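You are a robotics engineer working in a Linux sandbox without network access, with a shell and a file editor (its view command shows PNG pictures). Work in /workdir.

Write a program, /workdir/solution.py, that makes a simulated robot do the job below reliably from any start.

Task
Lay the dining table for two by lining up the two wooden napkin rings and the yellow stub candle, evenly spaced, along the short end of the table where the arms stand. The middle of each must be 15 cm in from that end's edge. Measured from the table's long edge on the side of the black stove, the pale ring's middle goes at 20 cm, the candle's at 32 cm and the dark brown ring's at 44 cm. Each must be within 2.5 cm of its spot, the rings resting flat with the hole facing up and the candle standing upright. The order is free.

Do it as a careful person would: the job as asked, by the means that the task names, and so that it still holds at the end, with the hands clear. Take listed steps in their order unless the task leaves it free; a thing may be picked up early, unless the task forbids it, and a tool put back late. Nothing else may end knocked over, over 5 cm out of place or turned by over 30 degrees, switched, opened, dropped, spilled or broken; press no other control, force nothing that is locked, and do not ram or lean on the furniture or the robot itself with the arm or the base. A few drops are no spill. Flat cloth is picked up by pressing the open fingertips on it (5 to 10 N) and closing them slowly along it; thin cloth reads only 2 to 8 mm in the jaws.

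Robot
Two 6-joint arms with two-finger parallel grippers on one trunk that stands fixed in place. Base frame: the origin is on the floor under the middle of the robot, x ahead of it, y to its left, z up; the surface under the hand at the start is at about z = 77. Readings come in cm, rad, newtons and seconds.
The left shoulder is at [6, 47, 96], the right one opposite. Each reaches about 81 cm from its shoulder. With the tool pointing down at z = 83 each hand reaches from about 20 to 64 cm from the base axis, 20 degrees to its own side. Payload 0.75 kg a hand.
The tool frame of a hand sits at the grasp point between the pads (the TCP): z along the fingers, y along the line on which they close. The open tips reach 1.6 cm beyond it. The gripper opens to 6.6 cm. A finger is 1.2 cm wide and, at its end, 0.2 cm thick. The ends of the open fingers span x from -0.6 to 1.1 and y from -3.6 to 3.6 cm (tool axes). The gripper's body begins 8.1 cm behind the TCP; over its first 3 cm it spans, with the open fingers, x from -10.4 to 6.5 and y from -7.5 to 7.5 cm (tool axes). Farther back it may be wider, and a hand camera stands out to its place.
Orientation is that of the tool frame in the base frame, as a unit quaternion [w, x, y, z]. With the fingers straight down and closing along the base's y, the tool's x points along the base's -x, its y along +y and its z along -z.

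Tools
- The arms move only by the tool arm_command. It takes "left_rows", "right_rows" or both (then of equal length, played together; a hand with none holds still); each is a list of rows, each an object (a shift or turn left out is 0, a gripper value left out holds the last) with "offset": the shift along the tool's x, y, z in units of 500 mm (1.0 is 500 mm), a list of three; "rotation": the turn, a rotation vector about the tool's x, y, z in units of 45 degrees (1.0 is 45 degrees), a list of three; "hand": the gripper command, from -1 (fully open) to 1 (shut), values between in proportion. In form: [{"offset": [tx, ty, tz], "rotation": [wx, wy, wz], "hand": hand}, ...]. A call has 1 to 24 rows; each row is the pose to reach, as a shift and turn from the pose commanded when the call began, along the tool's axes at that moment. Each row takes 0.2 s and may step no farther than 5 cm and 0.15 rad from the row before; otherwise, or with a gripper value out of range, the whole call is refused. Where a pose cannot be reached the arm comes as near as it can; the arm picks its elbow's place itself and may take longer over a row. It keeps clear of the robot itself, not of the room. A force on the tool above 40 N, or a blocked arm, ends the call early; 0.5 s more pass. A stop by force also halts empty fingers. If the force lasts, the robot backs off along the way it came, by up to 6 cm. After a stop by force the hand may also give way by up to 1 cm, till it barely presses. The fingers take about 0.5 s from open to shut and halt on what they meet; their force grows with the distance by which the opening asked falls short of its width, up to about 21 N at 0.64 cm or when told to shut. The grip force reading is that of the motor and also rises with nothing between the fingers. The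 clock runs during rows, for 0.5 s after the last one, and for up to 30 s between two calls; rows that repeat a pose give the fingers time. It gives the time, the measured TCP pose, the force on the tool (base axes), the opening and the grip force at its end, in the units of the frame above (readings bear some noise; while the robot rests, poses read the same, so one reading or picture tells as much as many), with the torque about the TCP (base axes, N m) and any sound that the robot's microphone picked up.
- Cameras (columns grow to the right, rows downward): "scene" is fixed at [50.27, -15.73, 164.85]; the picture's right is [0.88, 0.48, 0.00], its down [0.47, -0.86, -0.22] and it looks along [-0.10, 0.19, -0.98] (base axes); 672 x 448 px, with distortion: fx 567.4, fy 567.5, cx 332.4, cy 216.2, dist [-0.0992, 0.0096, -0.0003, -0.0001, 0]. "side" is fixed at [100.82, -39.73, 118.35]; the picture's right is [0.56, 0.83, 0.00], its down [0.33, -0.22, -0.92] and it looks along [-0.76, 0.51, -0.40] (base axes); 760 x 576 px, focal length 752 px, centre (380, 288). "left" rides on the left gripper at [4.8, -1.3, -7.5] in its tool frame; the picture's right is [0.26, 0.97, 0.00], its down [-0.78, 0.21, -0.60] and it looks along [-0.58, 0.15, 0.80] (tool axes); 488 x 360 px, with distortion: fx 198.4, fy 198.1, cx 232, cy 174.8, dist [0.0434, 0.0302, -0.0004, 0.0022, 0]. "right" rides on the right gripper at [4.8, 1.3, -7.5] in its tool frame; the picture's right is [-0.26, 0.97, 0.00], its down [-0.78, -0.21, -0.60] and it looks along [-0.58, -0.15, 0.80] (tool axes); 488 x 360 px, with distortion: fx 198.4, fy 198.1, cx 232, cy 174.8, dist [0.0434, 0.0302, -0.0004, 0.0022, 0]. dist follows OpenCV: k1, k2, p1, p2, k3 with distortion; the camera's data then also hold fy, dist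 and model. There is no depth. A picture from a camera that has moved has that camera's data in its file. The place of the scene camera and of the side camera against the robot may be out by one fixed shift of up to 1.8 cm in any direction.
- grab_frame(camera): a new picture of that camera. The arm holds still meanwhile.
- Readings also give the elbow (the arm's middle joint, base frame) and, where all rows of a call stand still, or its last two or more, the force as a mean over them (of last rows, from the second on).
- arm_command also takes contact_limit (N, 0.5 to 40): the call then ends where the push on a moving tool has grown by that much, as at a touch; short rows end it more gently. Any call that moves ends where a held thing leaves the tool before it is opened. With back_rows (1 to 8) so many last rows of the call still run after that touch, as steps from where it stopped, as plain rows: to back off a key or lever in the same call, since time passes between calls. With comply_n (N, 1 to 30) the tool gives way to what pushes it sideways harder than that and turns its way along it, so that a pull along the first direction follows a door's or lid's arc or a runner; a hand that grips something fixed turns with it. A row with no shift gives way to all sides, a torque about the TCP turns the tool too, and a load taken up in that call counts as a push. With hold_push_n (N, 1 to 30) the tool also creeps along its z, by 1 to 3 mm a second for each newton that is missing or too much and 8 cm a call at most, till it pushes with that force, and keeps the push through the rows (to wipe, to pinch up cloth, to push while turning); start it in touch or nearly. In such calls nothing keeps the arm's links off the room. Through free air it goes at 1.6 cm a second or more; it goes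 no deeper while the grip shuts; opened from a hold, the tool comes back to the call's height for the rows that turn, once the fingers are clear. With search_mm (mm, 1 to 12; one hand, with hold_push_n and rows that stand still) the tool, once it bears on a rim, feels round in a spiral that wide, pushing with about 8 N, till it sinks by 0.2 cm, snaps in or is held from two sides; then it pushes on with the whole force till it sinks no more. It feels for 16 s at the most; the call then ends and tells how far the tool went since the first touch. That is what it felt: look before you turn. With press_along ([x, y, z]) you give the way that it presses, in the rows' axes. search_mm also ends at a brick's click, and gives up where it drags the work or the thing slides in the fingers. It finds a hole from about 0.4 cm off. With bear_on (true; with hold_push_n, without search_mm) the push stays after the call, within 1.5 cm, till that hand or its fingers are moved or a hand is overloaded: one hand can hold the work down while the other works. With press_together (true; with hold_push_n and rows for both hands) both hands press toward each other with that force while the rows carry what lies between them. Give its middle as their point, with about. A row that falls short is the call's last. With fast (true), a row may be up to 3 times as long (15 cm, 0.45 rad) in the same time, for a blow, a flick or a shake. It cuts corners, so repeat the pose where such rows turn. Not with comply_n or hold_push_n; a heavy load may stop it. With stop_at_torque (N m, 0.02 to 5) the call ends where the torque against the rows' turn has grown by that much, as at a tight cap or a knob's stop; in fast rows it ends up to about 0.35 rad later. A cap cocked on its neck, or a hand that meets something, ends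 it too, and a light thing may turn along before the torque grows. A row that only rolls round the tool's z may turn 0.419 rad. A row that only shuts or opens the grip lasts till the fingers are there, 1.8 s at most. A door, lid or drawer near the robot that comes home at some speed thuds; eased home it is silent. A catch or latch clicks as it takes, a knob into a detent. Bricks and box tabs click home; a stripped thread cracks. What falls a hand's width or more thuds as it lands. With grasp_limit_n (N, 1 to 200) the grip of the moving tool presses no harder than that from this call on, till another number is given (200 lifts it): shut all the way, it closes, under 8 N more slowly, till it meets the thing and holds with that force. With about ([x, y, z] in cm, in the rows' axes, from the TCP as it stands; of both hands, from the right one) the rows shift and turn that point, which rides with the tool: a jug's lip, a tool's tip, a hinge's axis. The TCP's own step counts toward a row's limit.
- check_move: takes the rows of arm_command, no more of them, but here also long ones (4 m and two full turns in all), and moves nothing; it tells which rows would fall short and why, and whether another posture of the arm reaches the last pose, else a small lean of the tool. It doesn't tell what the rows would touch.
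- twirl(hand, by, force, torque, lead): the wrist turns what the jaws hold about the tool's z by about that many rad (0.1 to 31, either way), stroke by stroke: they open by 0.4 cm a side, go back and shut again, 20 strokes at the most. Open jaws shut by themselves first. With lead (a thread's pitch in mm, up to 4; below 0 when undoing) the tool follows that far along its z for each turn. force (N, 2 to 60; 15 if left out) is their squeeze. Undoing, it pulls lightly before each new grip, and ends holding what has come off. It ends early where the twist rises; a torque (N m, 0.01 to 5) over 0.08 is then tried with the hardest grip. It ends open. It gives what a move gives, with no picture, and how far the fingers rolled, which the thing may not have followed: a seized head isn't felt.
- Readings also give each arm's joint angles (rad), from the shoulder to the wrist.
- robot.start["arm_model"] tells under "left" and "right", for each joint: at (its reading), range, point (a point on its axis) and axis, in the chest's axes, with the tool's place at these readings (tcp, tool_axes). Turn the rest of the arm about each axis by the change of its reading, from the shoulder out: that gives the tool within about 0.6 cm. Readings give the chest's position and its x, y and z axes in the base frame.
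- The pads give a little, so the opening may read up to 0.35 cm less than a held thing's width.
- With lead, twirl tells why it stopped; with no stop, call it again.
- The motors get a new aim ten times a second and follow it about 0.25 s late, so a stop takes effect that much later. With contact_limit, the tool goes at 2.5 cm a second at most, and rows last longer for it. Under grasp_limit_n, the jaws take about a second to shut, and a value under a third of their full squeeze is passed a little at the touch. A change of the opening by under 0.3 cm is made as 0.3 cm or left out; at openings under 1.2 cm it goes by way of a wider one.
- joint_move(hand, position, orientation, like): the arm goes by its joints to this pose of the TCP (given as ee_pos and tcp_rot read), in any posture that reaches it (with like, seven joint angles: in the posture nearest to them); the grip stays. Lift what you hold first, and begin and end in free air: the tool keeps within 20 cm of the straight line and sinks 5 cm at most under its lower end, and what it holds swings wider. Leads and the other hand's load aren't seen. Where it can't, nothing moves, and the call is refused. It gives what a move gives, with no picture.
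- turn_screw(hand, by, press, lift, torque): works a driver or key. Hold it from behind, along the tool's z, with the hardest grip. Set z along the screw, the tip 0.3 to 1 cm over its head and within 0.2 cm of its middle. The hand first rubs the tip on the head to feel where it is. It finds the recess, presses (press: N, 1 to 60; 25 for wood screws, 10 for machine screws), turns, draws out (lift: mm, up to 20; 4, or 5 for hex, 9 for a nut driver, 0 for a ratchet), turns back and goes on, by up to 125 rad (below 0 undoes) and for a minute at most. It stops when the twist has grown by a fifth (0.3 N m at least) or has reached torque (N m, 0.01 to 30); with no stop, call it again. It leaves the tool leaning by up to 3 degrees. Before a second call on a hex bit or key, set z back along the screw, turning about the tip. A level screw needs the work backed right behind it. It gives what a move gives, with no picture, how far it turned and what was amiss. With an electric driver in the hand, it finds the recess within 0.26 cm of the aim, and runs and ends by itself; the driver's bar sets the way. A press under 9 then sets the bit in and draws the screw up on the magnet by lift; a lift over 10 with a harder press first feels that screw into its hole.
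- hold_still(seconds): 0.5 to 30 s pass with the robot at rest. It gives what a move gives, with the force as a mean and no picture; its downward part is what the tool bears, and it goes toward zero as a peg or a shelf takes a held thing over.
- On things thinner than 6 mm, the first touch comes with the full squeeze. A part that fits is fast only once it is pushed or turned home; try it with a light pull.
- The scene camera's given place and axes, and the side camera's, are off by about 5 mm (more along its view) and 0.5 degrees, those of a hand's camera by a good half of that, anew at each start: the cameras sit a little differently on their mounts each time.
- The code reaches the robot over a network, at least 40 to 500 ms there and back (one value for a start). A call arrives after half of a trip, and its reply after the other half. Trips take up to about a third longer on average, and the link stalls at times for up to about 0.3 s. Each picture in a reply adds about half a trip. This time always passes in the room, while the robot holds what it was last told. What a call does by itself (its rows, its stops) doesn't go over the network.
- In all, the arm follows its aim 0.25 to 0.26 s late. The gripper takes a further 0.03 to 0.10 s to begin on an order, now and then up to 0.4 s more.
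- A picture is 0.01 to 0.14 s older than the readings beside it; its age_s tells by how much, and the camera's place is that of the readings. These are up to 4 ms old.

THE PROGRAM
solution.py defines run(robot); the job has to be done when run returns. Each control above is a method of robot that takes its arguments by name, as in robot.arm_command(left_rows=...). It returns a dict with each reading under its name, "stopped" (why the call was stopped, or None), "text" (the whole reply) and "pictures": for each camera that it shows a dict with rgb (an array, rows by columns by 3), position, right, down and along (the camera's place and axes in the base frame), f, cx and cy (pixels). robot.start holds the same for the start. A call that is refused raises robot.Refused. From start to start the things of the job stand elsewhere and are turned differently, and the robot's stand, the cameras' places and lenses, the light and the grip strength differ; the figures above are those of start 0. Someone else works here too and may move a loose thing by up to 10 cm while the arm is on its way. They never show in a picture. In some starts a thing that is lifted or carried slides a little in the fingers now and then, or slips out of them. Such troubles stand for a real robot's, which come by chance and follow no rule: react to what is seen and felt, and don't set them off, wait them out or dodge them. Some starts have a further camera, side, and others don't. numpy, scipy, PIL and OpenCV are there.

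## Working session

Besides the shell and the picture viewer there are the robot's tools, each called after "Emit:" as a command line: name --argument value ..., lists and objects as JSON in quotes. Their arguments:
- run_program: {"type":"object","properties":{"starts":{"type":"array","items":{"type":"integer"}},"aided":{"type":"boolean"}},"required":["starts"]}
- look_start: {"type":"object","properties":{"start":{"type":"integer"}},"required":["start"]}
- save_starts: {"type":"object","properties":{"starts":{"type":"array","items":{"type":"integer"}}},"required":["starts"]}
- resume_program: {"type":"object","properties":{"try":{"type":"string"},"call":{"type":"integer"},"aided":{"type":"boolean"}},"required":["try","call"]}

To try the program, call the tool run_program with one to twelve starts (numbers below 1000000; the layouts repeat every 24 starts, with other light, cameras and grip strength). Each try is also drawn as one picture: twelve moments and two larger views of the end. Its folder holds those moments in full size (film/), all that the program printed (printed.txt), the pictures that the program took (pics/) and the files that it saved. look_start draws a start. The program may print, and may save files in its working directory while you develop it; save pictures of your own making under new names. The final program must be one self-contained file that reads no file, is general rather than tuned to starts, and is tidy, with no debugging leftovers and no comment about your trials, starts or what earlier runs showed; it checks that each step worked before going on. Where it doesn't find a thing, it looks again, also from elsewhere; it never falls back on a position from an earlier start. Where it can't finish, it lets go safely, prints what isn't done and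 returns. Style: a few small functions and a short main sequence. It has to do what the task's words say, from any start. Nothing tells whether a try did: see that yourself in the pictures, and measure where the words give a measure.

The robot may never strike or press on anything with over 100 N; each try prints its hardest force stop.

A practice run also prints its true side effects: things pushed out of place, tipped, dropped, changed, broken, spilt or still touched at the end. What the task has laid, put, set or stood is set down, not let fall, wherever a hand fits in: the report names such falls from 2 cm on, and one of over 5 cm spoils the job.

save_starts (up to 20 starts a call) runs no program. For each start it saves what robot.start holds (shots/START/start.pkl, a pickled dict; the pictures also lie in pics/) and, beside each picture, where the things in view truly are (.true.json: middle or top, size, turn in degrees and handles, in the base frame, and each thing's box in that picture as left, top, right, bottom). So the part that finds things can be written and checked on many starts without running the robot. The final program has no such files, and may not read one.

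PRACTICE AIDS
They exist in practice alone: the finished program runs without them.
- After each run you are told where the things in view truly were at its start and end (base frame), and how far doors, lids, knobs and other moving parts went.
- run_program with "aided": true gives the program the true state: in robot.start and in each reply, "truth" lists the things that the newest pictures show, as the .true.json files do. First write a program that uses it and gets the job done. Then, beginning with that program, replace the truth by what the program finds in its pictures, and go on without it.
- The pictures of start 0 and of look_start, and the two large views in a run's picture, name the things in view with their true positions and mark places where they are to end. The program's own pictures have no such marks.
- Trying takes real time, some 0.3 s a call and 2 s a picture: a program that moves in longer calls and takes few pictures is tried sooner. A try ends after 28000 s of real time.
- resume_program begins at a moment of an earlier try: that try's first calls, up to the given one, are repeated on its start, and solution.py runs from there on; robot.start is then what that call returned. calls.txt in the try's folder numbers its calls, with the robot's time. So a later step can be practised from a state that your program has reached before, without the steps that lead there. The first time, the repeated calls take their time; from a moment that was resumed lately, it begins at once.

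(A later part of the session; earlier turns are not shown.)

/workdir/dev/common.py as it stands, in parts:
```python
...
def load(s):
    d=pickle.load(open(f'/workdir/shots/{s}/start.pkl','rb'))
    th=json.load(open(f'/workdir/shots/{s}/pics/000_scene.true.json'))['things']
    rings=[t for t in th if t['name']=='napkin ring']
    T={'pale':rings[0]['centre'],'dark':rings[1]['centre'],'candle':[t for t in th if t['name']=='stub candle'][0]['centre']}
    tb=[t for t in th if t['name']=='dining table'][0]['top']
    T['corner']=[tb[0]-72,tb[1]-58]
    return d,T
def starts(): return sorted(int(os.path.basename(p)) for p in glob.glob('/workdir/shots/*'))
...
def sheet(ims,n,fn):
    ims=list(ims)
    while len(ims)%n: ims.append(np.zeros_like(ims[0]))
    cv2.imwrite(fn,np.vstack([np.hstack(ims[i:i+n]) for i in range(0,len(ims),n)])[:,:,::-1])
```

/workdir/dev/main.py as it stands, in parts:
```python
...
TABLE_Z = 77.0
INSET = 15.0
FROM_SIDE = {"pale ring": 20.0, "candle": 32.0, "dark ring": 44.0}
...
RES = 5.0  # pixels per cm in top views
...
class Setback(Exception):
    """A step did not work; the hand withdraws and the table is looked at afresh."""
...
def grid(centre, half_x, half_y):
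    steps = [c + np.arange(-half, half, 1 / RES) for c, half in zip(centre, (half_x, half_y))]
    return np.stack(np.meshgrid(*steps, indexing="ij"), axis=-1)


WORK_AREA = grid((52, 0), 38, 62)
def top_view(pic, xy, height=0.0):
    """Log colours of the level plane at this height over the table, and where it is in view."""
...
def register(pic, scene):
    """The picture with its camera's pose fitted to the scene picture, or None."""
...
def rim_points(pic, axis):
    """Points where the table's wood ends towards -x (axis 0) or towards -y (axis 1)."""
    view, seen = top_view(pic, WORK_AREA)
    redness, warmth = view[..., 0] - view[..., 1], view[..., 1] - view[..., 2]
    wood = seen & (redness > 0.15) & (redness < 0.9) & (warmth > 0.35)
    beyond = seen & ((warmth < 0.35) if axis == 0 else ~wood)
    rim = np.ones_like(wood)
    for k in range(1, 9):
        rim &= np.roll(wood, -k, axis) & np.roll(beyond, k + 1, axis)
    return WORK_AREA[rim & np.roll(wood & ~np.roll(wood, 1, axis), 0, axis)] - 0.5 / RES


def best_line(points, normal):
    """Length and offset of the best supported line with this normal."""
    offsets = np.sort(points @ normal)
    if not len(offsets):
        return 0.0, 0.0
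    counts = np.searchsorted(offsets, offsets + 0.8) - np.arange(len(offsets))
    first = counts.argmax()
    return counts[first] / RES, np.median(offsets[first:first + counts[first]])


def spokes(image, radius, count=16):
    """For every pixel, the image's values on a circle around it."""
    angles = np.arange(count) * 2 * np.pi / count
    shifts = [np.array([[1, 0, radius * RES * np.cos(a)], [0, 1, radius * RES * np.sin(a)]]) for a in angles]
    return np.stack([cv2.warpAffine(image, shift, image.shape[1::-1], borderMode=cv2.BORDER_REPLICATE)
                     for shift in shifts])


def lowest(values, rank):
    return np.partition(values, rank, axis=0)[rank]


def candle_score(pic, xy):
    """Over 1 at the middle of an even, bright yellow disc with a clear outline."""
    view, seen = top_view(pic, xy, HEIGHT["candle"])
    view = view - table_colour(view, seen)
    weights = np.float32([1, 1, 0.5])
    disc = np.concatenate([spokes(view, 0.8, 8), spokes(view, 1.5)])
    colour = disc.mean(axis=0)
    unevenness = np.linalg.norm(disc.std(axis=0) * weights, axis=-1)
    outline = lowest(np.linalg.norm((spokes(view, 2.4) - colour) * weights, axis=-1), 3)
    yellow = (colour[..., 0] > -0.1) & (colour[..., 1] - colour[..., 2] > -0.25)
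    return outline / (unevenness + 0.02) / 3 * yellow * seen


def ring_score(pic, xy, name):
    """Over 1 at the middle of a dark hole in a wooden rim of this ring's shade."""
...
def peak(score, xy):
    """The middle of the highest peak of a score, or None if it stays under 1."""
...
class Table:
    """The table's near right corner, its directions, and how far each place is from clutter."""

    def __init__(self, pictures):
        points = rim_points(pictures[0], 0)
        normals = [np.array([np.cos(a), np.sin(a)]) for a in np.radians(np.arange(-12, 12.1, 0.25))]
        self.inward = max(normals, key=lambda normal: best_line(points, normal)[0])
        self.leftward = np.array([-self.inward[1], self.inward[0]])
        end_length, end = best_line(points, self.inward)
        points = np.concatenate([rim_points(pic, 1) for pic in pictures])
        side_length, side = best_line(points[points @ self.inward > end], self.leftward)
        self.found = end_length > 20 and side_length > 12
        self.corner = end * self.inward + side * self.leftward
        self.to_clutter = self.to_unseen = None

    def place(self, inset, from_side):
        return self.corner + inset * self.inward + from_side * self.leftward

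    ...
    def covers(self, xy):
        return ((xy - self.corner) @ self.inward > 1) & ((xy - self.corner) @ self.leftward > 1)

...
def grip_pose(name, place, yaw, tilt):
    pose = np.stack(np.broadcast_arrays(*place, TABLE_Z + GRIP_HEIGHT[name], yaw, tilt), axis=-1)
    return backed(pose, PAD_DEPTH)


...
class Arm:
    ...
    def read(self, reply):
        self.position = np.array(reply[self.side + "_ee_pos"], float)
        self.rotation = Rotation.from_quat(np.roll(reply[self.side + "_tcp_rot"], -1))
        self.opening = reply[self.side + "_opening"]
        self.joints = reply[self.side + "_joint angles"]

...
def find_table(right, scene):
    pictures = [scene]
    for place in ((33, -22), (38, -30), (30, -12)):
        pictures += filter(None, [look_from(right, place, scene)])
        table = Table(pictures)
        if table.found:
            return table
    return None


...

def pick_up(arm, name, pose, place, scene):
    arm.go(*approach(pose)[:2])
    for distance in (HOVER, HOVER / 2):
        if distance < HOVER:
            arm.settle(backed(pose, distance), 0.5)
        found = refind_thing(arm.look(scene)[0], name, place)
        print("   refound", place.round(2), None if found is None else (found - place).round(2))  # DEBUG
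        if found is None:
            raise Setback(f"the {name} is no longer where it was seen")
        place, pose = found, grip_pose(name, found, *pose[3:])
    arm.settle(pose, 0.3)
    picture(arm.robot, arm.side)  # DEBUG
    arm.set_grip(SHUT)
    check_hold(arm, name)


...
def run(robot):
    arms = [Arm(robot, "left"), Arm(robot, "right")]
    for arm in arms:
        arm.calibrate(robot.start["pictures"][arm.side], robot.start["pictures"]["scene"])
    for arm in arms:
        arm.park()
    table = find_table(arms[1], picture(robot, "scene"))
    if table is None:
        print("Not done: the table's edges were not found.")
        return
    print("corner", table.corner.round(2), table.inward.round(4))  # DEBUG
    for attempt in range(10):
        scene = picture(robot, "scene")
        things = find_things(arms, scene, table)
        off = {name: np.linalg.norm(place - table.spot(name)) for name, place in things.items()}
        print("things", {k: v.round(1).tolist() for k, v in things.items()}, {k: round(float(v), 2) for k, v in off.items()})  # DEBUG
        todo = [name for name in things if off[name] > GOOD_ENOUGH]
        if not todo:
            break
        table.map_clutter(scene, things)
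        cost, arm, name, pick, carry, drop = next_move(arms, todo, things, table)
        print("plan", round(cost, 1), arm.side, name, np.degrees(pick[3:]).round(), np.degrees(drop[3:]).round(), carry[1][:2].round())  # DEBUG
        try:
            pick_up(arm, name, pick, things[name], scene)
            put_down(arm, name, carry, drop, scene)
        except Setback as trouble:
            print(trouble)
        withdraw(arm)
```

```bash
cd /workdir/dev; cat > logwrap.py <<'E'


class _Log:
    """Development only: keeps every call and reply."""
    def __init__(s, robot):
        s.r = robot; s.start = robot.start; s.Refused = robot.Refused; s.log = [('start', {}, robot.start)]
    def __getattr__(s, name):
        f = getattr(s.r, name)
        def g(**k):
            out = f(**k); s.log.append((name, k, out)); return out
        return g

_run = run
def run(robot):
    import pickle, contextlib
    w = _Log(robot)
    try:
        with open('dbg.txt', 'w') as f, contextlib.redirect_stdout(f):
            _run(w)
    finally:
        pickle.dump(w.log, open('log.pkl', 'wb'))
E
cat main.py logwrap.py > ../solution.py
```

```text
(no output)
```

Emit:
run_program --starts '[0]' --aided true

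```text
start 0: the program ran to its end; ended at 176 s after 101 calls; force stops 0; side effects: none; picture: runs/007_start0/film.png
truly, at the start (base frame, cm): napkin ring middle [51.6, -5.4, 78.4], turned 119.0 degrees; dining table top [105.0, 18.0, 77.0], turned 90.0 degrees; stub candle middle [60.8, 11.0, 79.7], turned 0.0 degrees; napkin ring middle [62.6, -10.4, 78.4], turned 167.0 degrees; gas button middle [46.0, 36.0, 107.7], slid to -0.0 (shut 0.0, open 0.4); gas cylinder middle [46.0, 33.0, 90.7], turned 0.0 degrees; soda maker middle [46.0, 38.5, 92.0], turned -180.0 degrees; soda maker seal middle [46.0, 43.3, 102.1], slid to 0.0 (shut 0.0, open 2.2); soda flask middle [62.0, 36.0, 87.0], turned 90.0 degrees
truly, at the end (base frame, cm): napkin ring middle [48.7, -19.3, 78.4], turned 123.0 degrees; dining table top [105.0, 18.0, 77.0], turned 90.0 degrees; stub candle middle [60.8, 11.0, 79.7], turned 0.0 degrees; napkin ring middle [47.9, 4.1, 78.4], turned -173.0 degrees; gas button middle [46.0, 36.0, 107.7], slid to -0.0 (shut 0.0, open 0.4); soda maker middle [46.0, 38.5, 92.0], turned -180.0 degrees; gas cylinder middle [46.0, 33.0, 90.7], turned 0.0 degrees; soda maker seal middle [46.0, 43.3, 102.1], slid to 0.0 (shut 0.0, open 2.2)
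truly, parts that move: gas button slides from 0 (shut) to 4 (open) mm: -0 at the start, -0 to -0 on the way, -0 at the end; soda maker seal slides from 0 (shut) to 22 (open) mm: 0 at the start, 0 to 0 on the way, 0 at the end
```

```bash
cd /workdir; head -62 runs/007_start0/dbg.txt | cut -c1-190
```

```text
   left calibrated True [0.13 0.19 0.59] [-0.1  0.2 -0. ]
   right calibrated True [0.23 0.75 0.55] [-0.2 -2.7  2.8]
   [4.0] left aim [  8.9  19.6 104.4] err [ 0.14 -0.33 -0.29] rot [ 0.5 -0.5  0.6] F [2.0, -13.5, 2.9] op 6.6 j [-0.01  1.5   0.02] None
   [7.2] right aim [  8.8 -20.5 104.5] err [ 0.33  0.15 -0.28] rot [-0.8 -1.  -0.6] F [3.7, 12.2, 5.3] op 6.6 j [0.03 1.51 0.03] None
   [10.3] right aim [ 32.8 -22.8 104.5] err [-0.39 -0.08  0.21] rot [ 0.  -0.1  0.5] F [-8.3, -8.1, -3.6] op 6.6 j [-0.14  1.27  0.64] None
   right calibrated True [0.04 0.7  0.69] [-0.3 -2.7  3.3]
   [13.8] right aim [  9.  -20.4 104.3] err [ 0.21 -0.06 -0.12] rot [ 0.3 -1.  -0.5] F [1.2, -5.2, -4.9] op 6.6 j [0.03 1.49 0.03] None
corner [ 33.31 -39.57] [1.     0.0044]
things {'pale ring': [51.9, -5.2], 'candle': [61.4, 11.4], 'dark ring': [63.1, -10.3]} {'pale ring': 14.75, 'candle': 23.08, 'dark ring': 21.02}
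plan 0.2 right pale ring [42. 20.] [33. 20.] [ 50. -12.]
   [18.9] right aim [49.2 -8.4 87.9] err [0.13 0.16 0.7 ] rot [ 0.3 -0.3  0.2] F [1.6, 2.4, 5.2] op 6.6 j [0.02 0.96 0.03] None
   right calibrated True [0.07 0.73 0.46] [-0.1 -3.1  3.4]
   refound [51.94 -5.23] [0.03 0.  ]
   [20.8] right aim [50.5 -7.2 83.4] err [-0.14 -0.08  0.15] rot [-0.1  0.1  0.1] F [-14.6, -12.1, 2.9] op 6.6 j [0.02 0.91 0.04] None
   right calibrated True [-0.03  0.78  0.34] [-0.1 -3.3  3.1]
   refound [51.98 -5.23] [-0.13 -0.04]
   [22.7] right aim [51.7 -6.2 78.8] err [-0.11  0.03  0.1 ] rot [-0.3  0.2 -0.1] F [-14.9, -13.9, 4.6] op 6.6 j [0.03 0.88 0.03] None
   [24.0] right aim [51.7 -6.2 78.8] err [0.02 0.08 0.1 ] rot [-0.1  0.  -0.1] F [-15.7, -14.9, 2.8] op 4.62 j [0.03 0.88 0.03] None
   [25.9] right aim [51.8 -6.1 83.3] err [-0.51 -0.42 -2.4 ] rot [-1.6  1.8 -0. ] F [-0.6, 0.9, -7.9] op 4.31 j [0.03 0.97 0.03] None
   [28.1] right aim [ 48.1 -20.4  83.3] err [-0.23  0.26 -1.27] rot [-0.9  1.5  0.1] F [12.4, 8.9, -5.1] op 4.31 j [0.03 0.67 0.02] None
   right calibrated True [0.05 0.62 0.35] [-0.1 -4.2  3.4]
   [30.1] right aim [ 48.  -20.2  78.7] err [-0.04  0.14  0.54] rot [ 0.3 -0.1  0.3] F [-6.4, -2.4, 4.5] op 4.31 j [ 0.06  0.57 -0.  ] None
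   [31.1] right aim [ 48.1 -20.3  78.2] err [0.12 0.29 0.71] rot [ 0.6 -0.4  0.3] F [-5.2, -1.3, 6.7] op 4.31 j [ 0.06  0.56 -0.01] None
   [32.3] right aim [ 48.1 -20.3  78.2] err [0.1  0.21 0.52] rot [ 0.5 -0.3  0.2] F [-3.7, -1.4, 4.4] op 6.6 j [ 0.06  0.56 -0.01] None
   [34.9] right aim [ 45.2 -22.1  95.1] err [-0.19 -0.17 -1.3 ] rot [-0.7  1.5 -0.2] F [0.3, 0.3, -8.4] op 6.6 j [0.04 0.95 0.03] None
   [37.7] right aim [  9.  -20.3 104.6] err [ 0.28 -0.04 -0.91] rot [-1.1 -1.  -0.4] F [0.9, 1.6, -7.6] op 6.6 j [0.05 1.5  0.01] None
things {'pale ring': [49.0, -19.3], 'candle': [61.4, 11.4], 'dark ring': [63.1, -10.3]} {'pale ring': 0.81, 'candle': 23.09, 'dark ring': 21.03}
plan 0.7 right dark ring [33. 35.] [51. 35.] [55. -3.]
   [42.6] right aim [ 58.  -14.1  86.9] err [-0.02  0.39  1.02] rot [ 0.1 -0.2  0.2] F [1.5, 1.8, 5.6] op 6.6 j [0.01 0.65 0.06] None
   right calibrated True [0.19 0.88 0.69] [-1.2 -3.1  3.1]
   refound [ 63.1  -10.26] [0.12 0.08]
   [44.6] right aim [ 60.4 -12.8  82.5] err [-0.35  0.18  0.17] rot [-0.3  0.6 -0. ] F [-15.9, -9.3, 3.9] op 6.6 j [0.03 0.58 0.04] None
   right calibrated True [0.05 0.71 0.55] [-0.8 -3.8  3.3]
   refound [ 63.22 -10.18] [-0.09 -0.11]
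   [46.5] right aim [ 62.8 -11.2  78.6] err [-0.09  0.01  0.28] rot [0.2 0.  0. ] F [-20.3, -13.2, 3.4] op 6.6 j [0.03 0.63 0.04] None
   [48.3] right aim [ 62.8 -11.2  78.6] err [-0.    0.04  0.28] rot [ 0.   0.1 -0. ] F [-20.1, -12.6, 3.5] op 4.65 j [0.03 0.64 0.04] None
   [49.6] right aim [ 62.8 -11.1  83.1] err [-0.55 -0.37 -2.9 ] rot [-1.4  2.4  0.1] F [0.4, -0.7, -8.5] op 4.62 j [0.02 0.72 0.04] None
   [52.6] right aim [47.9  3.6 83.1] err [-0.   -0.48 -1.68] rot [-1.5  0.9 -0.1] F [-5.5, -7.3, -4.5] op 4.62 j [0.04 0.63 0.04] None
   right calibrated True [-0.09  1.02  0.44] [ 0.3 -3.9  3.4]
   [54.6] right aim [48.   3.3 78.6] err [0.05 0.04 0.37] rot [-0.1  0.2  0.1] F [-7.7, -8.6, 5.2] op 4.62 j [0.03 0.57 0.04] None
   [55.8] right aim [48.   3.3 78.6] err [ 0.12 -0.    0.16] rot [-0.4 -0.   0.1] F [-13.1, -17.2, 1.9] op 6.6 j [0.02 0.57 0.04] None
   [58.4] right aim [44.4 -1.2 93.8] err [-0.11 -0.28 -2.32] rot [-1.8  1.3  0. ] F [0.4, 0.5, -6.8] op 6.6 j [0.02 0.72 0.04] None
   [61.5] right aim [  9.1 -20.8 104.6] err [ 0.24  0.26 -0.34] rot [-0.2 -0.9 -0.2] F [2.9, 10.6, 3.1] op 6.6 j [0.05 1.51 0.01] None
things {'pale ring': [49.0, -19.3], 'candle': [61.4, 11.4], 'dark ring': [48.1, 4.4]} {'pale ring': 0.8, 'candle': 23.09, 'dark ring': 0.1}
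plan 1.3 left candle [-3. 40.] [-52.  40.] [56.  1.]
   [66.3] left aim [54.5 11.6 87.7] err [-0.09 -0.14  0.95] rot [-0.5 -0.3  0.1] F [1.8, -3.9, 6.5] op 6.6 j [-0.73  0.7   1.2 ] None
   left calibrated True [0.4  0.25 0.41] [-0.  -0.1  0.1]
   refound [61.38 11.44] [ 0.17 -0.02]
   [68.2] left aim [57.6 11.3 84. ] err [-0.31  0.1   0.37] rot [0.2 0.  0.2] F [-15.2, 13.2, 3.2] op 6.6 j [-0.73  0.67  1.18] None
   left calibrated True [0.4  0.07 0.27] [ 0.3 -0.7  0.8]
   refound [61.55 11.41] None
the candle is no longer where it was seen
   [69.4] left aim [57.6 11.3 84. ] err [-0.28  0.08  0.37] rot [0.1 0.  0.2] F [-13.9, 12.2, 4.2] op 6.6 j [-0.73  0.67  1.18] None
   [72.0] left aim [51.2 11.8 98.8] err [-0.04  0.14 -2.18] rot [1.6 1.7 0.1] F [0.7, 0.6, -8.9] op 6.6 j [-0.58  0.9   1.01] None
   [75.6] left aim [  8.6  19.7 104.7] err [ 0.16 -0.04 -0.58] rot [ 1.  -0.7  0.5] F [0.9, -2.4, -8.3] op 6.6 j [-0.   1.5  0. ] None
things {'pale ring': [49.0, -19.3], 'candle': [61.4, 11.4], 'dark ring': [48.1, 4.4]} {'pale ring': 0.8, 'candle': 23.1, 'dark ring': 0.09}
plan 1.3 left candle [-3. 40.] [-52.  40.] [56.  1.]
   [80.4] left aim [54.2 11.7 88. ] err [-0.03 -0.27  0.88] rot [-0.5 -0.3 -0.1] F [1.9, -3.0, 5.8] op 6.6 j [-0.69  0.69  1.16] None
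   left calibrated True [0.29 0.13 0.48] [ 0.1 -0.   0.2]
   refound [61.39 11.44] [ 0.16 -0.07]
   [82.6] left aim [57.7 11.4 83.9] err [-0.32 -0.02  0.13] rot [0.1 0.2 0. ] F [-15.3, 13.0, 4.2] op 6.6 j [-0.72  0.66  1.17] None
   left calibrated True [0.36 0.1  0.28] [ 0.2 -0.5  0.7]
```

```bash
cd /workdir/dev; cat > t9.py <<'E'
from common import sheet
import pickle,sys,cv2,numpy as np
log=pickle.load(open(sys.argv[1]+'/log.pkl','rb'))
cam=sys.argv[2]
ims=[]
for i,(n,k,o) in enumerate(log):
    if n=='grab_frame' and k['camera']==cam:
        im=o['pictures'][cam]['rgb'].copy()
        if cam!='scene': im=im[:230,60:420][::-1,::-1].copy()
        cv2.putText(im,str(i),(5,25),0,0.9,(0,255,255),2); ims.append(im)
sel=[int(a) for a in sys.argv[4:]]
if sel: ims=[ims[i] for i in sel]
sheet(ims,int(sys.argv[3]),'m1.png')
E
python3 t9.py ../runs/007_start0 left 2 0 1
```

```text
(no output)
```

View /workdir/dev/m1.png

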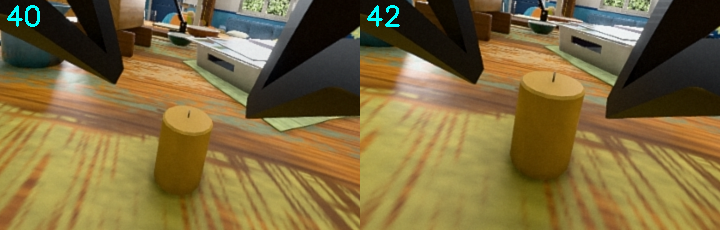

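```bash
cd /workdir/dev; python3 - <<'E'
s=open('main.py').read()
s=s.replace('''    colour = disc.mean(axis=0)
    unevenness = np.linalg.norm(disc.std(axis=0) * weights, axis=-1)
''','''    colour = np.median(disc, axis=0)
    unevenness = lowest(np.linalg.norm((disc - colour) * weights, axis=-1), -4)  # the wick aside
''')
s=s.replace('outline / (unevenness + 0.02) / 3','outline / (unevenness + 0.02) / 2.5')
s=s.replace('def pick_up(arm, name, pose, place, scene):','def pick_up(arm, name, pose, place, scene, sure):')
s=s.replace('''        if found is None:
            raise Setback(f"the {name} is no longer where it was seen")
        place, pose = found, grip_pose(name, found, *pose[3:])
''','''        if found is not None:
            place, pose = found, grip_pose(name, found, *pose[3:])
        elif not sure:
            raise Setback(f"the {name} is no longer where it was seen")
''')
s=s.replace('''        try:
            pick_up(arm, name, pick, things[name], scene)
''','''        sure = np.linalg.norm(things[name] - tried.get(name, np.inf)) < 0.3
        tried[name] = things[name]
        try:
            pick_up(arm, name, pick, things[name], scene, sure)
''')
s=s.replace('    for attempt in range(10):','    tried = {}\n    for attempt in range(10):')
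open('main.py','w').write(s)
E
cat > t10.py <<'E'
from common import load, starts
from main import *
import types
np.set_printoptions(precision=2,suppress=True,linewidth=200)
B=[];S=[]
for s in starts():
    d,T=load(s); sc=d['pictures']['scene']
    r=register(d['pictures']['right'],sc)
    tb=Table([sc]+([r] if r else []))
    if not tb.found: print(s,'no table',r is not None); continue
    # map -> true similarity from the three things
    P=[];Q=[]
    for n in FROM_SIDE:
        t=np.array(T[n.split()[0]][:2])
        score=candle_score(sc,WORK_AREA) if n=='candle' else ring_score(sc,WORK_AREA,n)
        near=np.linalg.norm(WORK_AREA-t,axis=-1)
        if n=='candle': S.append(((score*(near<3.5)).max(),(score*(near>5)*tb.covers(WORK_AREA)).max(),s))
        p=peak(score*(near<3.5),WORK_AREA)
        if p is not None:
            rel=np.array([(p-tb.corner)@tb.inward,(p-tb.corner)@tb.leftward]); tr=t-T['corner']
            B.append((s,*(rel-tr),tr[1]))
B=np.array(B);S=np.array(S)
print('candle true',np.sort(S[:,0])[:8],'false',np.sort(S[:,1])[-8:])
print('bias x',np.percentile(B[:,1],[0,2,50,98,100]),'y',np.percentile(B[:,2],[0,2,50,98,100]))
print('y scaled to 44',np.percentile(B[:,2]/B[:,3]*44,[0,2,16,50,84,98,100]))
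print(B[np.argsort(-np.hypot(B[:,1],B[:,2]))[:8]])
E
time python3 t10.py
```

```text
candle true [0.07 0.33 1.12 1.27 1.43 1.45 1.45 1.6 ] false [0.84 0.85 0.86 0.87 0.9  0.91 0.94 1.  ]
bias x [-0.21 -0.05  0.28  1.11  1.69] y [-1.18 -0.82 -0.39  0.35  0.61]
y scaled to 44 [-1.32 -1.11 -0.81 -0.45 -0.13  0.34  0.48]
[[46.    1.69 -0.38 38.  ]
 [46.    1.65 -0.29 28.8 ]
 [46.    1.59 -0.44 31.9 ]
 [52.    1.47 -0.48 29.9 ]
 [52.    1.4  -0.48 44.1 ]
 [52.    1.34 -0.5  37.7 ]
 [ 8.    1.04  0.61 56.4 ]
 [ 6.   -0.18 -1.18 53.6 ]]
real	1m38.503s
user	2m2.359s
sys	0m10.168s
```

```bash
cd /workdir/dev; cat > t11.py <<'E'
from common import load, starts, sheet
from main import *
import main
np.set_printoptions(precision=2,suppress=True,linewidth=200)
R=[]
for s in starts():
    d,T=load(s); sc=d['pictures']['scene']
    tb=Table([sc]); c=np.array(T['corner'])
    R.append((s,tb.found,(tb.place(0,30))[0]-c[0],tb.place(15,0)[1]-c[1],(c[0]-sc['position'][0])/(sc['position'][2]-77),np.degrees(tb.inward[1])))
R=np.array(R);ok=R[:,1]>0
print('mean edge err x',R[R[:,4]<0,2].mean(),R[R[:,4]<0,2].std(),'y',R[ok,3].mean(),R[ok,3].std(),ok.sum(),'angle',np.percentile(R[:,5],[0,16,50,84,100]))
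print(R[R[:,4]>0.02])
ims=[]
for s in (46,52,22,8):
    d,T=load(s); sc=d['pictures']['scene'];tb=Table([sc])
    xy=grid(tb.place(2,32),6,14); v,_=top_view(sc,xy); im=cv2.resize(np.clip(np.exp(v)-8,0,255).astype(np.uint8)[::-1,::-1],None,fx=3,fy=3,interpolation=cv2.INTER_CUBIC)[:180,:420].copy()
    cv2.line(im,(0,120),(40,120),(0,255,255),1); ims.append(im)
sheet(ims,2,'m1.png')
E
python3 t11.py
```

```text
mean edge err x -0.22083339257495369 0.6893186259262014 y 0.27332029421831044 0.7048878596891329 82 angle [-1.5  -0.5  -0.25  0.25  0.75]
[[10.    1.   -0.11  0.93  0.03 -1.  ]
 [22.    0.    0.05 12.71  0.06  0.25]
 [46.    1.   -0.79 -0.35  0.24 -0.25]
 [52.    1.   -1.67  0.44  0.2  -0.25]
 [89.    1.   -0.24  0.25  0.04 -0.5 ]
 [91.    1.   -0.95  0.21  0.05  0.25]]
```

View /workdir/dev/m1.png

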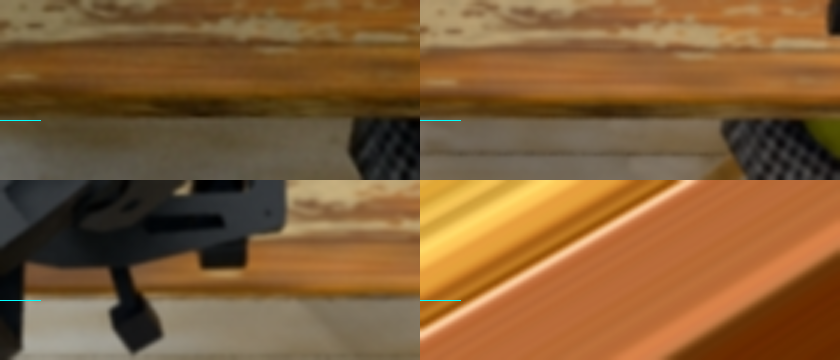

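```bash
cd /workdir/dev; python3 - <<'E'
s=open('main.py').read()
a=s.index('def best_line'); b=s.index('def spokes')
s=s[:a]+'''def on_line(points, normal):
    """The points on the best supported line with this normal."""
    points = points[np.argsort(points @ normal)]
    offsets = points @ normal
    counts = np.searchsorted(offsets, offsets + 0.8) - np.arange(len(offsets))
    return points[counts.argmax():][:counts.max()] if len(points) else points


def find_corner(pictures):
    """The table's near right corner and the direction of its long edges, or None."""
    points, camera = rim_points(pictures[0], 0), pictures[0]["position"]
    normals = [np.array([1, slope]) / np.hypot(1, slope) for slope in np.arange(-0.2, 0.2, 0.005)]
    end = max((on_line(points, normal) for normal in normals), key=len)
    if len(end) < 20 * RES:
        return None
    slope = np.polyfit(end[:, 1], end[:, 0], 1)[0]
    inward, leftward = np.array([[1, -slope], [slope, 1]]) / np.hypot(1, slope)
    near = np.median(end @ inward)
    # A camera outside the table sees the wood end at the underside of the top.
    near += TOP_THICKNESS * max(near - camera[:2] @ inward, 0) / (camera[2] - TABLE_Z)
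    points = np.concatenate([rim_points(pic, 1) for pic in pictures])
    side = on_line(points[points @ inward > near], leftward)
    if len(side) < 12 * RES:
        return None
    return near * inward + np.median(side @ leftward) * leftward, inward


'''+s[b:]
a=s.index('    def __init__(self, pictures)'); b=s.index('    def place(self')
s=s[:a]+'''    def __init__(self, corner, inward):
        self.corner, self.inward = corner, inward
        self.leftward = np.array([-inward[1], inward[0]])
        self.to_clutter = self.to_unseen = None

'''+s[b:]
s=s.replace('''        table = Table(pictures)
        if table.found:
            return table
''','''        corner = find_corner(pictures)
        if corner:
            return Table(*corner)
''')
s=s.replace('rim & np.roll(wood & ~np.roll(wood, 1, axis), 0, axis)','rim & wood & ~np.roll(wood, 1, axis)')
s=s.replace('INSET = 15.0','TOP_THICKNESS = 6.0\nINSET = 15.0')
open('main.py','w').write(s)
E
cat > ev.py <<'E'
"""short summary of runs: python3 ev.py first_run_number"""
import pickle,sys,glob,os,numpy as np
n0=int(sys.argv[1]); n1=int(sys.argv[2]) if len(sys.argv)>2 else 9999
for r in sorted(glob.glob('/workdir/runs/*')):
    n=int(os.path.basename(r).split('_')[0])
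    if not n0<=n<=n1 or not os.path.exists(r+'/dbg.txt'): continue
    print('==',os.path.basename(r))
    L=open(r+'/dbg.txt').read().splitlines()
    out=[]
    for l in L:
        if l.startswith('things'): last=l
        elif l.startswith('plan'): out.append(' '.join(l.split()[1:]).replace('. ',' ').replace('.]',']'))
        elif 'calibrated False' in l: out.append('NOCAL')
        elif 'refound' in l and 'None' in l: out.append('NOREF')
        elif not l.startswith('   ') and not l.startswith('corner'): out.append('!! '+l)
    print('  ',' | '.join(out)); print('  ',last[last.index('} {')+2:])
E
cat main.py logwrap.py > ../solution.py
```

```text
(no output)
```

Emit:
run_program --starts '[26,17,28,15,7,46]' --aided true

```text
start 26: the program ran to its end; ended at 211 s after 137 calls; force stops 0; side effects: none; picture: runs/008_start26/film.png
truly, at the start (base frame, cm): napkin ring middle [56.4, 0.1, 78.4], turned 107.0 degrees; dining table top [100.0, 18.0, 77.0], turned 90.0 degrees; stub candle middle [63.7, 16.9, 79.7], turned 61.0 degrees; napkin ring middle [59.3, -8.7, 78.4], turned -15.0 degrees; gas cylinder middle [41.0, 32.9, 90.7], turned 1.0 degrees; gas button middle [41.0, 35.9, 107.7], slid to -0.0 (shut 0.0, open 0.4); soda maker middle [40.9, 38.4, 92.0], turned -178.0 degrees; soda maker seal middle [40.8, 43.2, 102.1], slid to 0.0 (shut 0.0, open 2.2); soda flask middle [57.0, 36.0, 87.0], turned 90.0 degrees
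truly, at the end (base frame, cm): napkin ring middle [42.4, -19.3, 78.4], turned 46.0 degrees; stub candle middle [43.2, -7.7, 79.7], turned 12.0 degrees; napkin ring middle [43.1, 4.4, 78.4], turned -8.0 degrees; gas button middle [41.0, 35.9, 107.7], slid to -0.0 (shut 0.0, open 0.4); soda maker middle [40.9, 38.4, 92.0], turned -178.0 degrees; gas cylinder middle [41.0, 32.9, 90.7], turned 1.0 degrees; soda maker seal middle [40.8, 43.2, 102.1], slid to 0.0 (shut 0.0, open 2.2)
truly, parts that move: gas button slides from 0 (shut) to 4 (open) mm: -0 at the start, -0 to -0 on the way, -0 at the end; soda maker seal slides from 0 (shut) to 22 (open) mm: 0 at the start, 0 to 0 on the way, 0 at the end; churn lid turns from 0 (shut) to 100 (open) degrees: -0 at the start, -0 to -0 on the way, -0 at the end

start 17: the program ran to its end; ended at 113 s after 64 calls; force stops 0; side effects: none; picture: runs/008_start17/film.png
truly, at the start (base frame, cm): napkin ring middle [51.0, -7.3, 78.4], turned 32.0 degrees; dining table top [100.0, 13.0, 77.0], turned 90.0 degrees; stub candle middle [63.2, 3.9, 79.7], turned -29.0 degrees; napkin ring middle [61.0, -12.9, 78.4], turned -153.0 degrees; gas cylinder middle [41.0, 28.0, 90.7], turned 0.0 degrees; gas button middle [41.0, 31.0, 107.7], slid to -0.0 (shut 0.0, open 0.4); soda maker middle [41.0, 33.5, 92.0], turned -180.0 degrees; soda maker seal middle [41.0, 38.3, 102.1], slid to 0.0 (shut 0.0, open 2.2); soda flask middle [57.0, 31.0, 87.0], turned 90.0 degrees
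truly, at the end (base frame, cm): napkin ring middle [43.1, -24.2, 78.4], turned 22.0 degrees; dining table top [100.0, 13.0, 77.0], turned 90.0 degrees; stub candle middle [42.0, -12.5, 79.7], turned -50.0 degrees; napkin ring middle [42.8, -1.3, 78.4], turned -134.0 degrees; gas button middle [41.0, 31.0, 107.7], slid to -0.0 (shut 0.0, open 0.4); soda maker middle [41.0, 33.5, 92.0], turned -180.0 degrees; gas cylinder middle [41.0, 28.0, 90.7], turned 0.0 degrees; soda maker seal middle [41.0, 38.3, 102.1], slid to 0.0 (shut 0.0, open 2.2)
truly, parts that move: gas button slides from 0 (shut) to 4 (open) mm: -0 at the start, -0 to -0 on the way, -0 at the end; soda maker seal slides from 0 (shut) to 22 (open) mm: 0 at the start, 0 to 0 on the way, 0 at the end; churn lid turns from 0 (shut) to 100 (open) degrees: -0 at the start, -0 to -0 on the way, -0 at the end

start 28: the program ran to its end; ended at 204 s after 110 calls; force stops 1, the hardest at 40 N; side effects: soda tipped; gas cylinder tipped; soda flask tipped; spilled 253 ml or g; spilled 16 ml, which were soaked up; soda was pushed out of place; picture: runs/008_start28/film.png
truly, at the start (base frame, cm): napkin ring middle [49.5, 2.7, 78.4], turned 94.0 degrees; dining table top [100.0, 23.0, 77.0], turned 90.0 degrees; stub candle middle [45.4, 9.1, 79.7], turned -11.0 degrees; napkin ring middle [56.3, -5.1, 78.4], turned -15.0 degrees; gas cylinder middle [41.0, 38.0, 90.7], turned 0.0 degrees; soda maker middle [41.0, 43.5, 92.0], turned -180.0 degrees; soda flask middle [57.0, 41.0, 87.0], turned 90.0 degrees
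truly, at the end (base frame, cm): napkin ring middle [42.4, -14.9, 78.4], turned 76.0 degrees; stub candle middle [42.8, -2.9, 79.7], turned -18.0 degrees; napkin ring middle [43.0, 8.4, 78.4], turned 2.0 degrees

start 15: the program ran to its end; ended at 213 s after 119 calls; force stops 1, the hardest at 40 N; side effects: none; picture: runs/008_start15/film.png
truly, at the start (base frame, cm): napkin ring middle [49.5, 1.1, 78.4], turned 9.0 degrees; dining table top [105.0, 18.0, 77.0], turned 90.0 degrees; stub candle middle [67.2, 6.3, 79.7], turned 126.0 degrees; napkin ring middle [60.2, -13.1, 78.4], turned 74.0 degrees; gas button middle [46.0, 36.0, 107.7], slid to -0.0 (shut 0.0, open 0.4); gas cylinder middle [46.0, 33.0, 90.7], turned 0.0 degrees; soda maker middle [46.0, 38.5, 92.0], turned -180.0 degrees; soda maker seal middle [46.0, 43.3, 102.1], slid to 0.0 (shut 0.0, open 2.2); soda flask middle [62.0, 36.0, 87.0], turned 90.0 degrees
truly, at the end (base frame, cm): napkin ring middle [47.7, -20.0, 78.4], turned -6.0 degrees; stub candle middle [47.8, -7.4, 79.7], turned 91.0 degrees; napkin ring middle [48.2, 3.7, 78.4], turned 91.0 degrees; gas button middle [46.0, 36.0, 107.7], slid to -0.0 (shut 0.0, open 0.4); soda maker middle [46.0, 38.5, 92.0], turned 180.0 degrees; gas cylinder middle [46.0, 33.0, 90.7], turned 0.0 degrees
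truly, parts that move: gas button slides from 0 (shut) to 4 (open) mm: -0 at the start, -0 to -0 on the way, -0 at the end; soda maker seal slides from 0 (shut) to 22 (open) mm: 0 at the start, 0 to 0 on the way, 0 at the end

start 7: the program ran to its end; ended at 127 s after 78 calls; force stops 0; side effects: none; picture: runs/008_start7/film.png
truly, at the start (base frame, cm): napkin ring middle [42.5, 6.5, 78.4], turned -30.0 degrees; dining table top [100.0, 23.0, 77.0], turned 90.0 degrees; stub candle middle [47.6, 14.8, 79.7], turned 93.0 degrees; napkin ring middle [49.4, -6.1, 78.4], turned -8.0 degrees; gas button middle [41.0, 41.0, 107.7], slid to -0.0 (shut 0.0, open 0.4); gas cylinder middle [41.0, 38.0, 90.7], turned 0.0 degrees; soda maker middle [41.0, 43.5, 92.0], turned -180.0 degrees; soda maker seal middle [41.0, 48.3, 102.1], slid to 0.0 (shut 0.0, open 2.2); soda flask middle [57.0, 41.0, 87.0], turned 90.0 degrees
truly, at the end (base frame, cm): napkin ring middle [42.9, -14.2, 78.4], turned -45.0 degrees; stub candle middle [43.0, -2.6, 79.7], turned 18.0 degrees; napkin ring middle [42.9, 9.6, 78.4], turned 2.0 degrees; gas button middle [41.0, 41.0, 107.7], slid to -0.0 (shut 0.0, open 0.4); gas cylinder middle [41.0, 38.0, 90.7], turned 0.0 degrees; soda maker middle [41.0, 43.5, 92.0], turned -180.0 degrees; soda maker seal middle [41.0, 48.3, 102.1], slid to 0.0 (shut 0.0, open 2.2)
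truly, parts that move: gas button slides from 0 (shut) to 4 (open) mm: -0 at the start, -0 to -0 on the way, -0 at the end; soda maker seal slides from 0 (shut) to 22 (open) mm: 0 at the start, 0 to 0 on the way, 0 at the end

start 46: the program crashed; ended at 97 s after 37 calls; force stops 1, the hardest at 52 N; side effects: none; picture: runs/008_start46/film.png
truly, at the start (base frame, cm): napkin ring middle [48.4, -8.1, 78.4], turned -156.0 degrees; dining table top [105.0, 18.0, 77.0], turned 90.0 degrees; stub candle middle [57.0, -2.0, 79.7], turned -100.0 degrees; napkin ring middle [60.1, -11.2, 78.4], turned 167.0 degrees; gas cylinder middle [46.0, 33.0, 90.7], turned 0.0 degrees; gas button middle [46.0, 36.0, 107.7], slid to -0.0 (shut 0.0, open 0.4); soda maker middle [46.0, 38.5, 92.0], turned -180.0 degrees; soda maker seal middle [46.0, 43.3, 102.1], slid to 0.0 (shut 0.0, open 2.2); soda flask middle [62.0, 36.0, 87.0], turned 90.0 degrees
truly, at the end (base frame, cm): napkin ring middle [48.4, -8.1, 78.4], turned -156.0 degrees; dining table top [105.0, 18.0, 77.0], turned 90.0 degrees; stub candle middle [57.0, -2.0, 79.7], turned -100.0 degrees; napkin ring middle [60.1, -11.2, 78.4], turned 167.0 degrees; soda flask middle [62.0, 36.0, 87.0], turned 90.0 degrees; cream jug middle [76.3, 42.0, 82.3], turned 110.0 degrees; soda maker middle [48.8, 39.8, 92.0], turned 164.0 degrees; gas cylinder middle [47.3, 34.5, 90.7], turned -15.0 degrees; gas button middle [48.1, 37.4, 107.7], slid to -0.0 (shut 0.0, open 0.4); butter churn middle [97.0, 37.0, 86.0], turned -180.0 degrees; churn crank middle [99.8, 41.3, 90.0], turned to -0.0 degrees (shut 0.0, open 360.0); churn lid middle [97.0, 37.1, 95.6], turned to -0.0 degrees (shut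 0.0, open 100.0)
truly, parts that move: gas button slides from 0 (shut) to 4 (open) mm: -0 at the start, -0 to -0 on the way, -0 at the end; soda maker seal slides from 0 (shut) to 22 (open) mm: 0 at the start, 0 to 0.6 on the way, 0.6 at the end; churn crank turns from 0 (shut) to 360 (open) degrees: -0 at the start, -0 to -0 on the way, -0 at the end; churn lid turns from 0 (shut) to 100 (open) degrees: -0 at the start, -0 to -0 on the way, -0 at the end
Traceback (most recent call last):
  File "solution.py", line 645, in run
    _run(w)
    ~~~~^^^
  File "solution.py", line 626, in run
    withdraw(arm)
    ~~~~~~~~^^^^^
  File "solution.py", line 590, in withdraw
    arm.set_grip(OPEN)
    ~~~~~~~~~~~~^^^^^^
  File "solution.py", line 502, in set_grip
    self.send([self.aim] * 2)
    ~~~~~~~~~^^^^^^^^^^^^^^^^
  File "solution.py", line 472, in send
    raise Setback(f"the {self.side} arm was stopped: {reply['stopped']}")
<run_path>.Setback: the left arm was stopped: stopped in row 1 (left hand): the force on the tool passed its limit at 52 N (the readings are from after the stop); the commanded pose is now the measured one
```

```bash
cd /workdir; python3 dev/ev.py 8 | cut -c1-900; echo; cut -c1-175 runs/008_start46/dbg.txt | tail -n 22
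```

```text
== 008_start15
   0.7 right pale ring [47 25] [32 25] [ 49 -15] | 0.8 right dark ring [31 30] [50 30] [54 -5] | 9.4 left candle [-14 50] [-83 50] [54 -6] | NOCAL | NOREF | !! the candle is no longer where it was seen | 1.1 left candle [-16 40] [-53 40] [53 0] | 13.5 left dark ring [-12 15] [-46 15] [27 37] | NOREF | !! the dark ring is no longer where it was seen | 19.7 left dark ring [28 15] [-46 15] [27 37] | NOREF | NOREF | !! the dark ring is not in the fingers | 14.5 left dark ring [-11 15] [-46 15] [27 37] | NOREF | NOREF | !! the left arm was stopped: stopped in row 1 (left hand): the force on the tool passed its limit at 40 N (the readings are from after the stop); the commanded pose is now the measured one | 13.6 left dark ring [-12 15] [-46 15] [27 37] | NOREF | NOREF | !! the dark ring is not in the fingers | 13.9 left dark ring [-11 15] [-46 15] [27 37] | NOREF | !! the dark ring is no long
   {'pale ring': 0.49, 'candle': 0.35, 'dark ring': 48.94}
== 008_start17
   0.1 right pale ring [41 15] [31 15] [ 48 -16] | 20.1 left candle [-6 55] [-28 55] [ 50 -10] | NOCAL | NOREF | !! the candle is no longer where it was seen | 22.3 left candle [-6 55] [-28 55] [48 -8] | NOCAL | NOREF | NOCAL | 0.6 right dark ring [31 25] [51 25] [50 -1]
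   {'pale ring': 0.49, 'candle': 0.74, 'dark ring': 0.63}
== 008_start26
   0.7 right dark ring [36 30] [55 30] [54 -7] | NOREF | !! the dark ring is no longer where it was seen | 0.4 right dark ring [39 25] [55 25] [47 -3] | 2.5 right pale ring [43 40] [-23 40] [ 46 -14] | 9.8 left candle [22 55] [-16 55] [47 -1] | NOCAL | NOREF | !! the candle is no longer where it was seen | 10.6 left candle [22 55] [-16 55] [49 -3] | NOCAL | NOREF | NOCAL | 0.1 right candle [45 10] [47 10] [43 -8] | NOREF | !! the candle is no longer where it was seen | 0.1 right candle [45 10] [47 10] [43 -8] | NOREF | 0.1 right candle [47 10] [47 10] [43 -7] | NOREF | !! the candle is no longer where it was seen | 0.1 right candle [47 10] [47 10] [43 -7] | NOREF | 27.8 left dark ring [25 10] [-49 10] [21 39] | NOCAL | NOREF | !! the dark ring is no longer where it was seen
   {'pale ring': 0.46, 'candle': 0.48, 'dark ring': 50.25}
== 008_start28
   2.5 right pale ring [69 30] [ 1 30] [46 -6] | 0.3 left candle [-44 20] [-54 20] [44 3] | NOREF | !! the candle is no longer where it was seen | 0.2 left candle [-44 20] [-54 20] [44 3] | NOREF | 3.6 right dark ring [40 30] [57 30] [49 2] | 105.8 left dark ring [-83 30] [-16 30] [53 15] | !! the left arm was stopped: stopped in row 16 (left hand): the force on the tool passed its limit at 40 N (the readings are from after the stop); the commanded pose is now the measured one | 347.9 right dark ring [-29 35] [65 35] [23 4] | 361.0 right pale ring [24 45] [-19 45] [ 27 -11]
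   {'pale ring': 0.43, 'candle': 0.12, 'dark ring': 0.74}
== 008_start46
   72.7 left dark ring [-58 45] [-69 45] [57 9] | NOCAL | NOREF | !! the dark ring is no longer where it was seen | 63.4 left dark ring [-56 45] [-79 45] [56 10] | NOCAL | NOREF | !! the dark ring is no longer where it was seen | 63.5 left dark ring [-56 45] [-79 45] [56 10] | NOCAL | NOREF | !! the dark ring is no longer where it was seen | 62.5 left dark ring [-56 45] [-79 45] [56 10] | NOCAL | NOREF | NOCAL | NOREF | !! the dark ring is not in the fingers
   {'pale ring': 11.56, 'candle': 10.84, 'dark ring': 49.42}
== 008_start7
   0.6 right pale ring [56 25] [41 25] [41 -4] | 1.3 right dark ring [13 35] [57 35] [46 2] | NOREF | !! the dark ring is no longer where it was seen | 0.8 right dark ring [49 35] [57 35] [49 1] | 1.7 left candle [23 20] [-53 20] [52 9] | NOREF | !! the candle is no longer where it was seen | 1.7 left candle [23 20] [-53 20] [52 9] | NOREF
   {'pale ring': 0.28, 'candle': 0.2, 'dark ring': 0.15}

   left calibrated False [ 0.5  -0.33  0.76] [0.4 0.8 2.1]
   refound [62.84 51.  ] None
the dark ring is no longer where it was seen
   [67.9] left aim [58.2 57.5 85.4] err [-0.02 -0.5   0.03] rot [-1.  -0.3 -0.3] F [3.4, 2.6, 4.3] op 6.59 j [ 0.92  1.14 -1.94] None
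   [70.5] left aim [54.2 63.3 99.4] err [-0.09 -0.11 -2.45] rot [-2.6  1.8  0. ] F [-1.5, -2.0, -8.3] op 6.59 j [ 0.82  1.47 -1.77] None
   [75.0] left aim [  8.5  20.1 104.2] err [0.07 0.41 0.23] rot [-0.7 -0.6 -0.1] F [-0.9, 11.2, -8.9] op 6.59 j [-0.02  1.48 -0.01] None
things {'pale ring': [49.2, -8.9], 'candle': [57.9, -2.8], 'dark ring': [63.0, 50.9]} {'pale ring': 11.56, 'candle': 10.84, 'dark ring': 49.42}
plan 62.5 left dark ring [-56.  45.] [-79.  45.] [56. 10.]
   [86.9] left aim [58.3 57.4 85.4] err [ 0.1  -0.28  0.21] rot [-1.1 -0.2 -0.4] F [4.0, 2.3, 4.5] op 6.59 j [ 0.92  1.16 -1.93] None
   left calibrated False [ 0.5  -0.33  0.76] [0.4 0.8 2.1]
   refound [62.96 50.89] None
   [89.0] left aim [60.3 54.5 81.8] err [-0.41 -0.41 -0.26] rot [-1.5  0.6 -0.1] F [-17.8, -5.5, 5.4] op 6.59 j [ 0.96  1.07 -1.95] None
   [89.8] left aim [60.7 54.8 82.1] err [-0.2  -0.55 -0.23] rot [-1.3  0.1 -0.1] F [-19.1, -8.7, 4.2] op 6.59 j [ 0.96  1.08 -1.94] None
   left calibrated False [ 0.5  -0.33  0.76] [0.4 0.8 2.1]
   refound [62.96 50.89] None
   [91.9] left aim [62.3 51.5 78.3] err [-0.26  0.11  0.4 ] rot [-1.4 -0.1  0.3] F [-22.2, -1.4, 11.8] op 6.55 j [ 1.    1.01 -1.95] None
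   [92.8] left aim [62.5 51.4 77.9] err [-0.17  0.2   0.73] rot [-1.3 -0.5  0.3] F [-23.3, -2.7, 15.0] op 6.51 j [ 1.    1.   -1.95] None
   [93.6] left aim [62.4 51.3 77.6] err [0.07 0.27 1.01] rot [-1.2 -0.9  0.4] F [-15.8, 0.5, 14.3] op 6.51 j [ 1.01  1.   -1.96] None
   [94.5] left aim [62.2 51.3 77.3] err [0.38 0.36 1.27] rot [-1.1 -1.4  0.3] F [0.8, 7.5, 14.2] op 6.51 j [ 1.02  1.   -1.97] None
   [96.1] left aim [62.2 51.3 77.3] err [0.61 0.57 1.22] rot [-0.9 -1.8  1. ] F [5.2, 6.7, 9.8] op 0.0 j [ 1.02  0.98 -1.97] None
the dark ring is not in the fingers
   [97.1] left aim [62.2 51.3 77.3] err [ 0.19 -0.    1.31] rot [-1.6 -0.9 -0.1] F [-2.2, -0.5, 0.2] op 3.28 j [ 1.02  1.   -1.96] stopped in row 1 (left hand): the force on t
```

```bash
cd /workdir/dev; cat >> common.py <<'E'
def truth_of(o):
    th=o['truth']; th=th['things'] if isinstance(th,dict) else th
    return th
def run_scenes(n0=0,n1=9999):
    """(tag, picture, truth list, corner) of the scene pictures taken in aided runs"""
    for r in sorted(glob.glob('/workdir/runs/*')):
        n=int(os.path.basename(r).split('_')[0])
        if not n0<=n<=n1 or not os.path.exists(r+'/log.pkl'): continue
        log=pickle.load(open(r+'/log.pkl','rb'))
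        if 'truth' not in log[0][2]: continue
        tb=[t for t in truth_of(log[0][2]) if t['name']=='dining table'][0]['top']
        for i,(n,k,o) in enumerate(log):
            if n=='grab_frame' and k['camera']=='scene':
                yield f'{os.path.basename(r)}:{i}',o['pictures']['scene'],truth_of(o),np.array([tb[0]-72,tb[1]-58])
E
cat > t12.py <<'E'
from common import *
from main import *
def items():
    for s in starts():
        d,T=load(s); yield str(s),d['pictures']['scene'],[T['pale'],T['dark']],np.array(T['corner'])
    for tag,p,th,c in run_scenes(7):
        yield tag,p,[t['centre'] for t in th if t['name']=='napkin ring'],c
F=[]
for tag,p,rings,c in items():
    sc=ring_score(p,WORK_AREA,'dark ring')*Table(c,np.array([1.,0])).covers(WORK_AREA)
    for r in rings: sc=sc*(np.linalg.norm(WORK_AREA-r[:2],axis=-1)>4.5)
    i=np.unravel_index(sc.argmax(),sc.shape)
    v,_=top_view(p,grid(WORK_AREA[i],7,7),2.8)
    im=cv2.resize(np.clip(np.exp(v)-8,0,255).astype(np.uint8)[:70,:70][::-1,::-1],None,fx=2,fy=2,interpolation=cv2.INTER_CUBIC)
    cv2.putText(im,f'{tag[-9:]} {sc[i]:.1f}',(2,12),0,0.4,(0,255,255),1)
    F.append((sc[i],tag.split(':')[0],im))
F.sort(key=lambda f:-f[0]); seen=set(); out=[]
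for f in F:
    if f[1] not in seen: seen.add(f[1]); out.append(f[2])
sheet(out[:30],10,'m1.png')
E
python3 t12.py
```

```text
(no output)
```

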